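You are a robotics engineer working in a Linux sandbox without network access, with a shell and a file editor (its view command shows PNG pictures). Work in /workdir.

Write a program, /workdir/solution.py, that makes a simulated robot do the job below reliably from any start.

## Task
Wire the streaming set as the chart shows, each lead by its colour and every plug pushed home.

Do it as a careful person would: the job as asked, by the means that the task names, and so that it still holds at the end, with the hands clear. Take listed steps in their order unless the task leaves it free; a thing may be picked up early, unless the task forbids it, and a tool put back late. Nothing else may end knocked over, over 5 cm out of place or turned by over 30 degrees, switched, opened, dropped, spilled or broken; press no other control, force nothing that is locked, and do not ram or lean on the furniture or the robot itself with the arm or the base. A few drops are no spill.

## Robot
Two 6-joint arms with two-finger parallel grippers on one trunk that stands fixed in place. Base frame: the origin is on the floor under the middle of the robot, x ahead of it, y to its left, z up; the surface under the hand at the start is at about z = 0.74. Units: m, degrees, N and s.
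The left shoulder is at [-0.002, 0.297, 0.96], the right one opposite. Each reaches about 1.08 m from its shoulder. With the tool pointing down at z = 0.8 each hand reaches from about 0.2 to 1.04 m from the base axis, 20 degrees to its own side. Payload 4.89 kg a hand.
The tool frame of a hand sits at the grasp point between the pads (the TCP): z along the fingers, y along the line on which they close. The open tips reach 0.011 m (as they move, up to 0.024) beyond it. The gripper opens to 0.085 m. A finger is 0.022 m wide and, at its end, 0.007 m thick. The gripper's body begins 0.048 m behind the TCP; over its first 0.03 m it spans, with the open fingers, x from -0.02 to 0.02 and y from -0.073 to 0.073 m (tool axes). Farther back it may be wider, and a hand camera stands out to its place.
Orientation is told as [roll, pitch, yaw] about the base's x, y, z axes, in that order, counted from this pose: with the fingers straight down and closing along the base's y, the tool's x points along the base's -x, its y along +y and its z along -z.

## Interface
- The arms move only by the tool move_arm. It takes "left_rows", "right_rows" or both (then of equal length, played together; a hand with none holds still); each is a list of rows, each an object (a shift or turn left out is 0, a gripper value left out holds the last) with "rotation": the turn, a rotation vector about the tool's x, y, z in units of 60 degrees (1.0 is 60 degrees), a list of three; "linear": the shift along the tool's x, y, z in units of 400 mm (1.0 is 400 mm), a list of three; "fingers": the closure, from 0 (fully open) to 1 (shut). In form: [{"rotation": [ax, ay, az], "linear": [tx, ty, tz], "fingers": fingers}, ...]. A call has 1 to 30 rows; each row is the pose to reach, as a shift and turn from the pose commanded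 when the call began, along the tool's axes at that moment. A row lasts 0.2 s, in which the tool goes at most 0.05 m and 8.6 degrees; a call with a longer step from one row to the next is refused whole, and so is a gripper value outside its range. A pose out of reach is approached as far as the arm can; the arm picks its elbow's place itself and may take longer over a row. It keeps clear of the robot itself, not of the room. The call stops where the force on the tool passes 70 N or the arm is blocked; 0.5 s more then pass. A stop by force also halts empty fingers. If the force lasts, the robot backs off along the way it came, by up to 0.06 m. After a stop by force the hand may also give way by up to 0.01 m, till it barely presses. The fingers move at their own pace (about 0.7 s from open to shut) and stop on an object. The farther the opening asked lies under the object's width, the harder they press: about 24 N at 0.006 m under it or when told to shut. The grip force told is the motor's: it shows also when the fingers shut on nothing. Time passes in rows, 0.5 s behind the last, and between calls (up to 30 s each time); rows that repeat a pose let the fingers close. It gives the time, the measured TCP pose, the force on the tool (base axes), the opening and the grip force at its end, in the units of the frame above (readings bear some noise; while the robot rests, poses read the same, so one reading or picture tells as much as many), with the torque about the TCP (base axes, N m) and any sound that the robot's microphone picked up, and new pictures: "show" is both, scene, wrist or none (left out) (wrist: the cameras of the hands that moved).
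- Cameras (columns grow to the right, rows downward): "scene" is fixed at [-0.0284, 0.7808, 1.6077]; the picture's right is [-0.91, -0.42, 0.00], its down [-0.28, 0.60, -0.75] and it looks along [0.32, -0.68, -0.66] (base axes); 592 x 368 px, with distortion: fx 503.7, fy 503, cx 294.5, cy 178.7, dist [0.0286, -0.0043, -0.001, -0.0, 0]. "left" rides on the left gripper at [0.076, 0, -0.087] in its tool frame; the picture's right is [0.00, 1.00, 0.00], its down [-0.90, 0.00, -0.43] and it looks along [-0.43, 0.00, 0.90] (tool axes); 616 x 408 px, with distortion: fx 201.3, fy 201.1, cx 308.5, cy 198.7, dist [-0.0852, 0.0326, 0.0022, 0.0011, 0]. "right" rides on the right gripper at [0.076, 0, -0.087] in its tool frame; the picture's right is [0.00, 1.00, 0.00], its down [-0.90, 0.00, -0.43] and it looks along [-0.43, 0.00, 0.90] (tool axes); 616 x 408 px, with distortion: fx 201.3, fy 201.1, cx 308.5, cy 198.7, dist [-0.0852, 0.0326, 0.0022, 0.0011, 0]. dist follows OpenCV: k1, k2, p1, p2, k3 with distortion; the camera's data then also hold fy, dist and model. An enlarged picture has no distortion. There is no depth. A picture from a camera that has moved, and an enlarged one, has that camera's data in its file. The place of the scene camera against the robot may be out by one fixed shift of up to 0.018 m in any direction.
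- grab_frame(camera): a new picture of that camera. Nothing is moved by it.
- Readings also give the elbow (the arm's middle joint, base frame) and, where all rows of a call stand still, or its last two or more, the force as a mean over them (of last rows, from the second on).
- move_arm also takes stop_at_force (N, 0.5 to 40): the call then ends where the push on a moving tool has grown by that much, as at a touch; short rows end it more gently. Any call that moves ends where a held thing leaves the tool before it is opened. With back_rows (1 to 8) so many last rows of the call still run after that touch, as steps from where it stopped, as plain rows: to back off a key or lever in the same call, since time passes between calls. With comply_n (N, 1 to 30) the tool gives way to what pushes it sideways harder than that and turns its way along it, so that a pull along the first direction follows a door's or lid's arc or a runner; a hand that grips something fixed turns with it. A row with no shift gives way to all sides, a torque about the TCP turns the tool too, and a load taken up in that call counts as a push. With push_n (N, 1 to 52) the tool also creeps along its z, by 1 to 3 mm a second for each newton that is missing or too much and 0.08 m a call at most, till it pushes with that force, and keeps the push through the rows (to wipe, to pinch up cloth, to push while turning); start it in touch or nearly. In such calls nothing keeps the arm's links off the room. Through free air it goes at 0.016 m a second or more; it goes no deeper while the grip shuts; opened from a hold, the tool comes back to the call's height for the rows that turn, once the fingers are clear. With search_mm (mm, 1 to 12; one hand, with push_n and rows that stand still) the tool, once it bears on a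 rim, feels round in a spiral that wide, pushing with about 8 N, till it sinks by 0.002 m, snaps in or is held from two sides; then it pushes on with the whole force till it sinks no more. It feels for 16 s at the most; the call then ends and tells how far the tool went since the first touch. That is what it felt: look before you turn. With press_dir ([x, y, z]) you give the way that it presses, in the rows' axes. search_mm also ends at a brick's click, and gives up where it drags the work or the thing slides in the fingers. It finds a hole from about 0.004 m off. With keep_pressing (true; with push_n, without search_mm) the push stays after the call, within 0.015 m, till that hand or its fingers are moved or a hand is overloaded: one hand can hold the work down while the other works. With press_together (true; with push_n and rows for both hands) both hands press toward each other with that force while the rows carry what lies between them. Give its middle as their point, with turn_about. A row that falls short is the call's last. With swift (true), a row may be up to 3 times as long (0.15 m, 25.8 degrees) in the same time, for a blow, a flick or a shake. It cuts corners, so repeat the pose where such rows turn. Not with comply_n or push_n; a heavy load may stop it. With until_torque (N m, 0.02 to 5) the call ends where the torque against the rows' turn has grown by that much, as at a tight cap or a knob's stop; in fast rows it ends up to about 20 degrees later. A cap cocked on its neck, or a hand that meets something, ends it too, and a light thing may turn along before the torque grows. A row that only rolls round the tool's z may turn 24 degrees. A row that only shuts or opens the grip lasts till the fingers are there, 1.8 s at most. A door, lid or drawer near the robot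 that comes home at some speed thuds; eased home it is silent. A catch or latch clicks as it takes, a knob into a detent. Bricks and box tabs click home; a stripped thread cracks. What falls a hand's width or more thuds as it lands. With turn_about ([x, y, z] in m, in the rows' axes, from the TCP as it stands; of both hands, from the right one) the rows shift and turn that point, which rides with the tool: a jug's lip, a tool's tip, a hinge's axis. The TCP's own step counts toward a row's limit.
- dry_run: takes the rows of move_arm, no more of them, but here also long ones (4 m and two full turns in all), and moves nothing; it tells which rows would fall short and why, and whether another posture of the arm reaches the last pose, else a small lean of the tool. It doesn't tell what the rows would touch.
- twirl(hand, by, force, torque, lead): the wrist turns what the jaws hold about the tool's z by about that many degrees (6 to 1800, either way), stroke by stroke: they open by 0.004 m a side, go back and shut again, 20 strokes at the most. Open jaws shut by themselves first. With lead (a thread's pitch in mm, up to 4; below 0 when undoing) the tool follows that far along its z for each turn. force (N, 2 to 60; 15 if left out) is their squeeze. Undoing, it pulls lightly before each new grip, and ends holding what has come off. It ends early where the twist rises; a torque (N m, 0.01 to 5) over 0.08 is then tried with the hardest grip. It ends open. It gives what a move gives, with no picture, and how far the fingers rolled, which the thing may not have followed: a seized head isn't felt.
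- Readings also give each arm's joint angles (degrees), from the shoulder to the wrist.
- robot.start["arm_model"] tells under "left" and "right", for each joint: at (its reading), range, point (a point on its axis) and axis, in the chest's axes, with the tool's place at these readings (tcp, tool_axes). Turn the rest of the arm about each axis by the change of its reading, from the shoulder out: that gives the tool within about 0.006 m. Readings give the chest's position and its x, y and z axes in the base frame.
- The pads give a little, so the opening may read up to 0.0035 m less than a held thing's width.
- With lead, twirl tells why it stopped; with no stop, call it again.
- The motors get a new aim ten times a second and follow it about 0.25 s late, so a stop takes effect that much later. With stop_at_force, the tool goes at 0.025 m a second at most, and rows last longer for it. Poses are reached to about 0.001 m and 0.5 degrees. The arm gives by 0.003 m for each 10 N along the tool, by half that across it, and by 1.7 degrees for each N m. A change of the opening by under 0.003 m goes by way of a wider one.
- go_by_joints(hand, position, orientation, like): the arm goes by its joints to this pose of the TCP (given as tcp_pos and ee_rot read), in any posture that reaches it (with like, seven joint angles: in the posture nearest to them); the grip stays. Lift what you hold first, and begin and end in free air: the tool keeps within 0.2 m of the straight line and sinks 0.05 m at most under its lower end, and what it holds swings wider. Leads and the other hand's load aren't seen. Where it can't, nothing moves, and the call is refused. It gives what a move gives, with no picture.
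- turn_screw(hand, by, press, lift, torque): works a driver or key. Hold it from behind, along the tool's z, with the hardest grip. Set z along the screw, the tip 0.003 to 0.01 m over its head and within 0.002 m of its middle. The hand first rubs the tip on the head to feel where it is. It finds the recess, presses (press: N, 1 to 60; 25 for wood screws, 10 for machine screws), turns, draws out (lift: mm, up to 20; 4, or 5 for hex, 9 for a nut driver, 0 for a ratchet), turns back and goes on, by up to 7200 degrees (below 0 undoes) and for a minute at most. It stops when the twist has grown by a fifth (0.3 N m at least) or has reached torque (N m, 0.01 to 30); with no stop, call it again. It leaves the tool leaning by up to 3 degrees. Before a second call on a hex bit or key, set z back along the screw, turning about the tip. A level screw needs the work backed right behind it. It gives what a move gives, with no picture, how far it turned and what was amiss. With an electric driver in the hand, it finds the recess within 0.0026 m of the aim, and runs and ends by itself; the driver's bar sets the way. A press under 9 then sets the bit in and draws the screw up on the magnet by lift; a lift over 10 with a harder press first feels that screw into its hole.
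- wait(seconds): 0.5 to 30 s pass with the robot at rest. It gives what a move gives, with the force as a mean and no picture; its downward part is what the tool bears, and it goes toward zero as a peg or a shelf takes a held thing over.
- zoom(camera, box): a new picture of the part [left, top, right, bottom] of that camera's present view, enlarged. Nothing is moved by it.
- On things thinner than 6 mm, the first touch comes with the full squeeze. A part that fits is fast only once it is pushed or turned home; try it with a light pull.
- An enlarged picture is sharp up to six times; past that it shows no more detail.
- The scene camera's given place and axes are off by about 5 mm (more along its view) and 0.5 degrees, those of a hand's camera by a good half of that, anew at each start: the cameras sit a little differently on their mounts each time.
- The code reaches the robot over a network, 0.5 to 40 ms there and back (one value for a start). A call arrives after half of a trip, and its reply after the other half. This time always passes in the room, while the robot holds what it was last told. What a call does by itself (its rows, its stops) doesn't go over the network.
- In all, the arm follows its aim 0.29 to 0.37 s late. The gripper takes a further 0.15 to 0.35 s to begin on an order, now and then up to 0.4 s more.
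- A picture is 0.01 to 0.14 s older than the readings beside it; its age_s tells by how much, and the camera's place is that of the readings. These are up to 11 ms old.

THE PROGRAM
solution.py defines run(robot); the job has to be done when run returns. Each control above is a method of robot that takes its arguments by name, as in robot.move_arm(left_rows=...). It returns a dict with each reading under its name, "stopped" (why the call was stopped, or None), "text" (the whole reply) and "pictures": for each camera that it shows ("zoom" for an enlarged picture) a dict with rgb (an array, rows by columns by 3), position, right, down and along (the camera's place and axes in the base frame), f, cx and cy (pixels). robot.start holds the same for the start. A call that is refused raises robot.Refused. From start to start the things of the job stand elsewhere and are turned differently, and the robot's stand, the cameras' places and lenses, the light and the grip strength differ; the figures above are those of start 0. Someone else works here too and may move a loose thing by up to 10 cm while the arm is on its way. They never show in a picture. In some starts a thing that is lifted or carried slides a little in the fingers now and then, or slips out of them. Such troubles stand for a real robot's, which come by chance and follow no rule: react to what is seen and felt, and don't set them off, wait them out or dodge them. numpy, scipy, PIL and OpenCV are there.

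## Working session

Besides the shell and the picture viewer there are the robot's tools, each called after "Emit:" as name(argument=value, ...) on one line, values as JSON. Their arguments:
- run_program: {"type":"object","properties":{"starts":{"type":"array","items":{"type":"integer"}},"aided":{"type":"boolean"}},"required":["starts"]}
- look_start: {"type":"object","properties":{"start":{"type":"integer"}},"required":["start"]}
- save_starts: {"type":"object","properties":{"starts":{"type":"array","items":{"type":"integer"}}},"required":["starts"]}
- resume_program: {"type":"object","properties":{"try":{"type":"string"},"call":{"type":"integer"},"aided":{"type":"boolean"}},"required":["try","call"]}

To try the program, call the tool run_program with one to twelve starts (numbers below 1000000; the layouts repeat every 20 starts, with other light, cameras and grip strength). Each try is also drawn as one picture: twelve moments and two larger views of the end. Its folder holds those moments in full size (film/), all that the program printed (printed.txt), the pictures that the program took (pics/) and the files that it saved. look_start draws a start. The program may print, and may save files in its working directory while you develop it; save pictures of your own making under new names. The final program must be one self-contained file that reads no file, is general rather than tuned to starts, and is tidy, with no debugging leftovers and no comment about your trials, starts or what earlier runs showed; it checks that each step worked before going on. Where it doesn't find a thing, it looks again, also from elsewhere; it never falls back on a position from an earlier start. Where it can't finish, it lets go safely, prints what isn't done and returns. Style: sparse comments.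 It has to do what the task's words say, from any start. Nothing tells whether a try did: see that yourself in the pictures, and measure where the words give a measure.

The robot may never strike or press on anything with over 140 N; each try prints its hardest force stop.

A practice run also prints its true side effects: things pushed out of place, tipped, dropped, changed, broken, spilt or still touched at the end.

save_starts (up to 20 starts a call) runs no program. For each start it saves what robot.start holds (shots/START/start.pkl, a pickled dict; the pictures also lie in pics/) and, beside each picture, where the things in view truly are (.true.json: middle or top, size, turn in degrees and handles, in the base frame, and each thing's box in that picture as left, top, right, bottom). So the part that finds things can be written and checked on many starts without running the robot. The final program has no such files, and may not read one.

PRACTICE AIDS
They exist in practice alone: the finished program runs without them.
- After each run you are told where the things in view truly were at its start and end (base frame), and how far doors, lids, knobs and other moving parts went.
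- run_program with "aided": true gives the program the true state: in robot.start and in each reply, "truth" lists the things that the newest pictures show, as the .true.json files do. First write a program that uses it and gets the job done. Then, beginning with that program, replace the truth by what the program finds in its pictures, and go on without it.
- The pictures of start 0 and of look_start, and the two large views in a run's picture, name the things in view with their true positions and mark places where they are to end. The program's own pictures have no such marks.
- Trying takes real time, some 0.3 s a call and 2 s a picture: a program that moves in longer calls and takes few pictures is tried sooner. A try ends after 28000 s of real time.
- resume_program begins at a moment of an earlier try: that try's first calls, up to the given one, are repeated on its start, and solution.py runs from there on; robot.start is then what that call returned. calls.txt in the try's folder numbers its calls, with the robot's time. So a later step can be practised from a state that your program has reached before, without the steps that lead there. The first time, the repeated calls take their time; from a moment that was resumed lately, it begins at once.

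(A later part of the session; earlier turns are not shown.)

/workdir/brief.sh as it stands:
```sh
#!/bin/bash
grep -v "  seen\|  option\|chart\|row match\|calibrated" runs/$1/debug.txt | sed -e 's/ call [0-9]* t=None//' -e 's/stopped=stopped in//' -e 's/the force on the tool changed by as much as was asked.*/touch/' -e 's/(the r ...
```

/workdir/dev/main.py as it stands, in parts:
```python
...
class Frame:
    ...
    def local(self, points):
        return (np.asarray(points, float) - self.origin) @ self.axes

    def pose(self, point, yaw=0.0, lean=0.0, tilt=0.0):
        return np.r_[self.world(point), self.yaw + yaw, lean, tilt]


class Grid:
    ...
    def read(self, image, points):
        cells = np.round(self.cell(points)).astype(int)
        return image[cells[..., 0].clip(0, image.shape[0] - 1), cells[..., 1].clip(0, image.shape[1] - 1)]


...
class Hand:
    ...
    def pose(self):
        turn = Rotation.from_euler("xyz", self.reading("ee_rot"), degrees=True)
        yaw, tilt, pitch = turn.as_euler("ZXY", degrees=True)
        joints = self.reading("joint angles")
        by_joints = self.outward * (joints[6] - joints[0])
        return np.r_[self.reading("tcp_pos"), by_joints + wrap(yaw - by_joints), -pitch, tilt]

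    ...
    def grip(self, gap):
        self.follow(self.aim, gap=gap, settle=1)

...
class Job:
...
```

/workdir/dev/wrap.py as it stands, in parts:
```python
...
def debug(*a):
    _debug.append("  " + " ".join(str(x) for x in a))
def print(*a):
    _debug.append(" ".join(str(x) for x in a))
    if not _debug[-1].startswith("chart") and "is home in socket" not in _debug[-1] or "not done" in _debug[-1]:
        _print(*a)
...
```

Emit:
run_program(starts=[10,12,18], aided=true)

```text
start 10: the program ran to its end; ended at 631 s after 307 calls; force stops 0; side effects: none; picture: runs/019_start10/film.png
truly, at the start (base frame, m): red lead middle [0.437, -0.076, 0.743]; red plug middle [0.437, 0.133, 0.748], turned 118.0 degrees; red plug middle [0.437, -0.285, 0.748], turned 107.0 degrees; green lead middle [0.352, 0.03, 0.743]; green plug middle [0.356, 0.239, 0.748], turned 55.0 degrees; green plug middle [0.328, -0.177, 0.748], turned 107.0 degrees; blue lead middle [0.519, -0.047, 0.743]; blue plug middle [0.534, 0.161, 0.748], turned 92.0 degrees; blue plug middle [0.504, -0.256, 0.748], turned 118.0 degrees; yellow lead middle [0.364, -0.115, 0.743]; yellow plug middle [0.337, 0.092, 0.748], turned 104.0 degrees; yellow plug middle [0.373, -0.324, 0.748], turned -120.0 degrees; blue keycap middle [0.52, 0.265, 0.746], turned -90.0 degrees; yellow keycap middle [0.57, 0.265, 0.746], turned -90.0 degrees; purple keycap middle [0.47, 0.265, 0.746], turned -90.0 degrees; orange keycap middle [0.52, 0.315, 0.746], turned -90.0 degrees
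truly, at the end (base frame, m): red lead middle [0.461, 0.056, 0.757]; red plug middle [0.564, 0.163, 0.78], turned -136.0 degrees; red plug middle [0.564, -0.042, 0.78], turned -68.0 degrees; green lead middle [0.449, 0.036, 0.761]; green plug middle [0.564, 0.083, 0.78], turned 17.0 degrees; green plug middle [0.564, 0.004, 0.78], turned -74.0 degrees; blue lead middle [0.451, -0.165, 0.758]; blue plug middle [0.564, -0.134, 0.78], turned -32.0 degrees; blue plug middle [0.564, -0.213, 0.78], turned 90.0 degrees; yellow lead middle [0.459, -0.195, 0.762]; yellow plug middle [0.564, -0.088, 0.78], turned -94.0 degrees; yellow plug middle [0.564, -0.293, 0.78], turned 30.0 degrees
truly, parts that move: blue mailer left inner wall turns from 90 (shut) to 0 (open) degrees: -0 at the start, -0 to -0 on the way, -0 at the end; blue mailer left wall top turns from 90 (shut) to 0 (open) degrees: -0 at the start, -0 to -0 on the way, -0 at the end; blue mailer left back ear turns from 90 (shut) to 0 (open) degrees: 0 at the start, 0 to 0 on the way, 0 at the end; blue mailer left outer wall turns from 90 (shut) to 0 (open) degrees: -0 at the start, -0 to -0 on the way, -0 at the end; blue mailer left front ear turns from 90 (shut) to 0 (open) degrees: -0 at the start, -0 to -0 on the way, -0 at the end
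blue plug: the plug slipped out
yellow plug: the plug slipped out
red plug: the plug slipped out
all plugs are home

start 12: the program ran to its end; ended at 699 s after 327 calls; force stops 0; side effects: none; picture: runs/019_start12/film.png
truly, at the start (base frame, m): red lead middle [0.537, -0.039, 0.743]; red plug middle [0.535, 0.17, 0.748], turned 119.0 degrees; red plug middle [0.539, -0.248, 0.748], turned 107.0 degrees; green lead middle [0.349, -0.067, 0.743]; green plug middle [0.34, 0.142, 0.748], turned 103.0 degrees; green plug middle [0.359, -0.276, 0.748], turned 109.0 degrees; blue lead middle [0.468, -0.113, 0.743]; blue plug middle [0.464, 0.096, 0.748], turned 97.0 degrees; blue plug middle [0.473, -0.322, 0.748], turned 123.0 degrees; yellow lead middle [0.421, -0.092, 0.743]; yellow plug middle [0.415, 0.117, 0.748], turned 97.0 degrees; yellow plug middle [0.426, -0.301, 0.748], turned 119.0 degrees; keycap box middle [0.595, -0.435, 0.748], turned -90.0 degrees; yellow keycap middle [0.57, 0.265, 0.746], turned -90.0 degrees; blue keycap middle [0.52, 0.265, 0.746], turned -90.0 degrees; silver knob middle [0.625, 0.29, 0.748], turned -90.0 degrees
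truly, at the end (base frame, m): red lead middle [0.464, 0.051, 0.757]; red plug middle [0.564, 0.163, 0.78], turned -90.0 degrees; red plug middle [0.564, -0.042, 0.78], turned -63.0 degrees; green lead middle [0.449, 0.032, 0.76]; green plug middle [0.564, 0.083, 0.78], turned 108.0 degrees; green plug middle [0.564, 0.004, 0.78], turned -71.0 degrees; blue lead middle [0.45, -0.179, 0.759]; blue plug middle [0.564, -0.134, 0.78], turned -52.0 degrees; blue plug middle [0.564, -0.213, 0.78], turned -103.0 degrees; yellow lead middle [0.459, -0.2, 0.764]; yellow plug middle [0.564, -0.088, 0.78], turned 90.0 degrees; yellow plug middle [0.564, -0.293, 0.78], turned 81.0 degrees
truly, parts that move: blue mailer left inner wall turns from 90 (shut) to 0 (open) degrees: -0 at the start, -0 to -0 on the way, -0 at the end; blue mailer left wall top turns from 90 (shut) to 0 (open) degrees: -0 at the start, -0 to -0 on the way, -0 at the end; blue mailer left back ear turns from 90 (shut) to 0 (open) degrees: 0 at the start, 0 to 0 on the way, 0 at the end; blue mailer left outer wall turns from 90 (shut) to 0 (open) degrees: -0 at the start, -0 to -0 on the way, -0 at the end; blue mailer left front ear turns from 90 (shut) to 0 (open) degrees: -0 at the start, -0 to -0 on the way, -0 at the end
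red plug: the plug slipped out
green plug: the plug slipped out
blue plug: the plug slipped out
all plugs are home

start 18: the program ran to its end; ended at 687 s after 309 calls; force stops 0; side effects: none; picture: runs/019_start18/film.png
truly, at the start (base frame, m): red lead middle [0.437, 0.036, 0.743]; red plug middle [0.435, 0.245, 0.748], turned 119.0 degrees; red plug middle [0.439, -0.173, 0.748], turned 107.0 degrees; green lead middle [0.349, -0.019, 0.743]; green plug middle [0.362, 0.189, 0.748], turned 97.0 degrees; green plug middle [0.336, -0.228, 0.748], turned 103.0 degrees; blue lead middle [0.499, 0.033, 0.743]; blue plug middle [0.509, 0.242, 0.748], turned 93.0 degrees; blue plug middle [0.489, -0.175, 0.748], turned 119.0 degrees; yellow lead middle [0.377, 0.096, 0.743]; yellow plug middle [0.37, 0.305, 0.748], turned 97.0 degrees; yellow plug middle [0.385, -0.112, 0.748], turned 120.0 degrees; silver knob middle [0.625, 0.44, 0.748], turned -90.0 degrees; yellow keycap middle [0.57, 0.415, 0.746], turned -90.0 degrees; red keycap middle [0.57, 0.465, 0.746], turned -90.0 degrees; blue keycap middle [0.52, 0.415, 0.746], turned -90.0 degrees
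truly, at the end (base frame, m): red lead middle [0.462, 0.205, 0.756]; red plug middle [0.564, 0.313, 0.78], turned 114.0 degrees; red plug middle [0.564, 0.108, 0.78], turned 73.0 degrees; green lead middle [0.448, 0.188, 0.761]; green plug middle [0.564, 0.233, 0.78], turned -50.0 degrees; green plug middle [0.564, 0.154, 0.78], turned -179.0 degrees; blue lead middle [0.45, -0.021, 0.759]; blue plug middle [0.564, 0.016, 0.78], turned 90.0 degrees; blue plug middle [0.564, -0.063, 0.78], turned 90.0 degrees; yellow lead middle [0.459, -0.043, 0.762]; yellow plug middle [0.564, 0.062, 0.78], turned 83.0 degrees; yellow plug middle [0.564, -0.143, 0.78], turned 84.0 degrees
truly, parts that move: blue mailer left inner wall turns from 90 (shut) to 0 (open) degrees: -0 at the start, -0 to -0 on the way, -0 at the end; blue mailer left wall top turns from 90 (shut) to 0 (open) degrees: -0 at the start, -0 to -0 on the way, -0 at the end; blue mailer left back ear turns from 90 (shut) to 0 (open) degrees: 0 at the start, 0 to 0 on the way, 0 at the end; blue mailer left outer wall turns from 90 (shut) to 0 (open) degrees: -0 at the start, -0 to -0 on the way, -0 at the end; blue mailer left front ear turns from 90 (shut) to 0 (open) degrees: -0 at the start, -0 to -0 on the way, -0 at the end
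blue plug: the plug slipped out
yellow plug: the plug slipped out
red plug: the plug slipped out
all plugs are home
```

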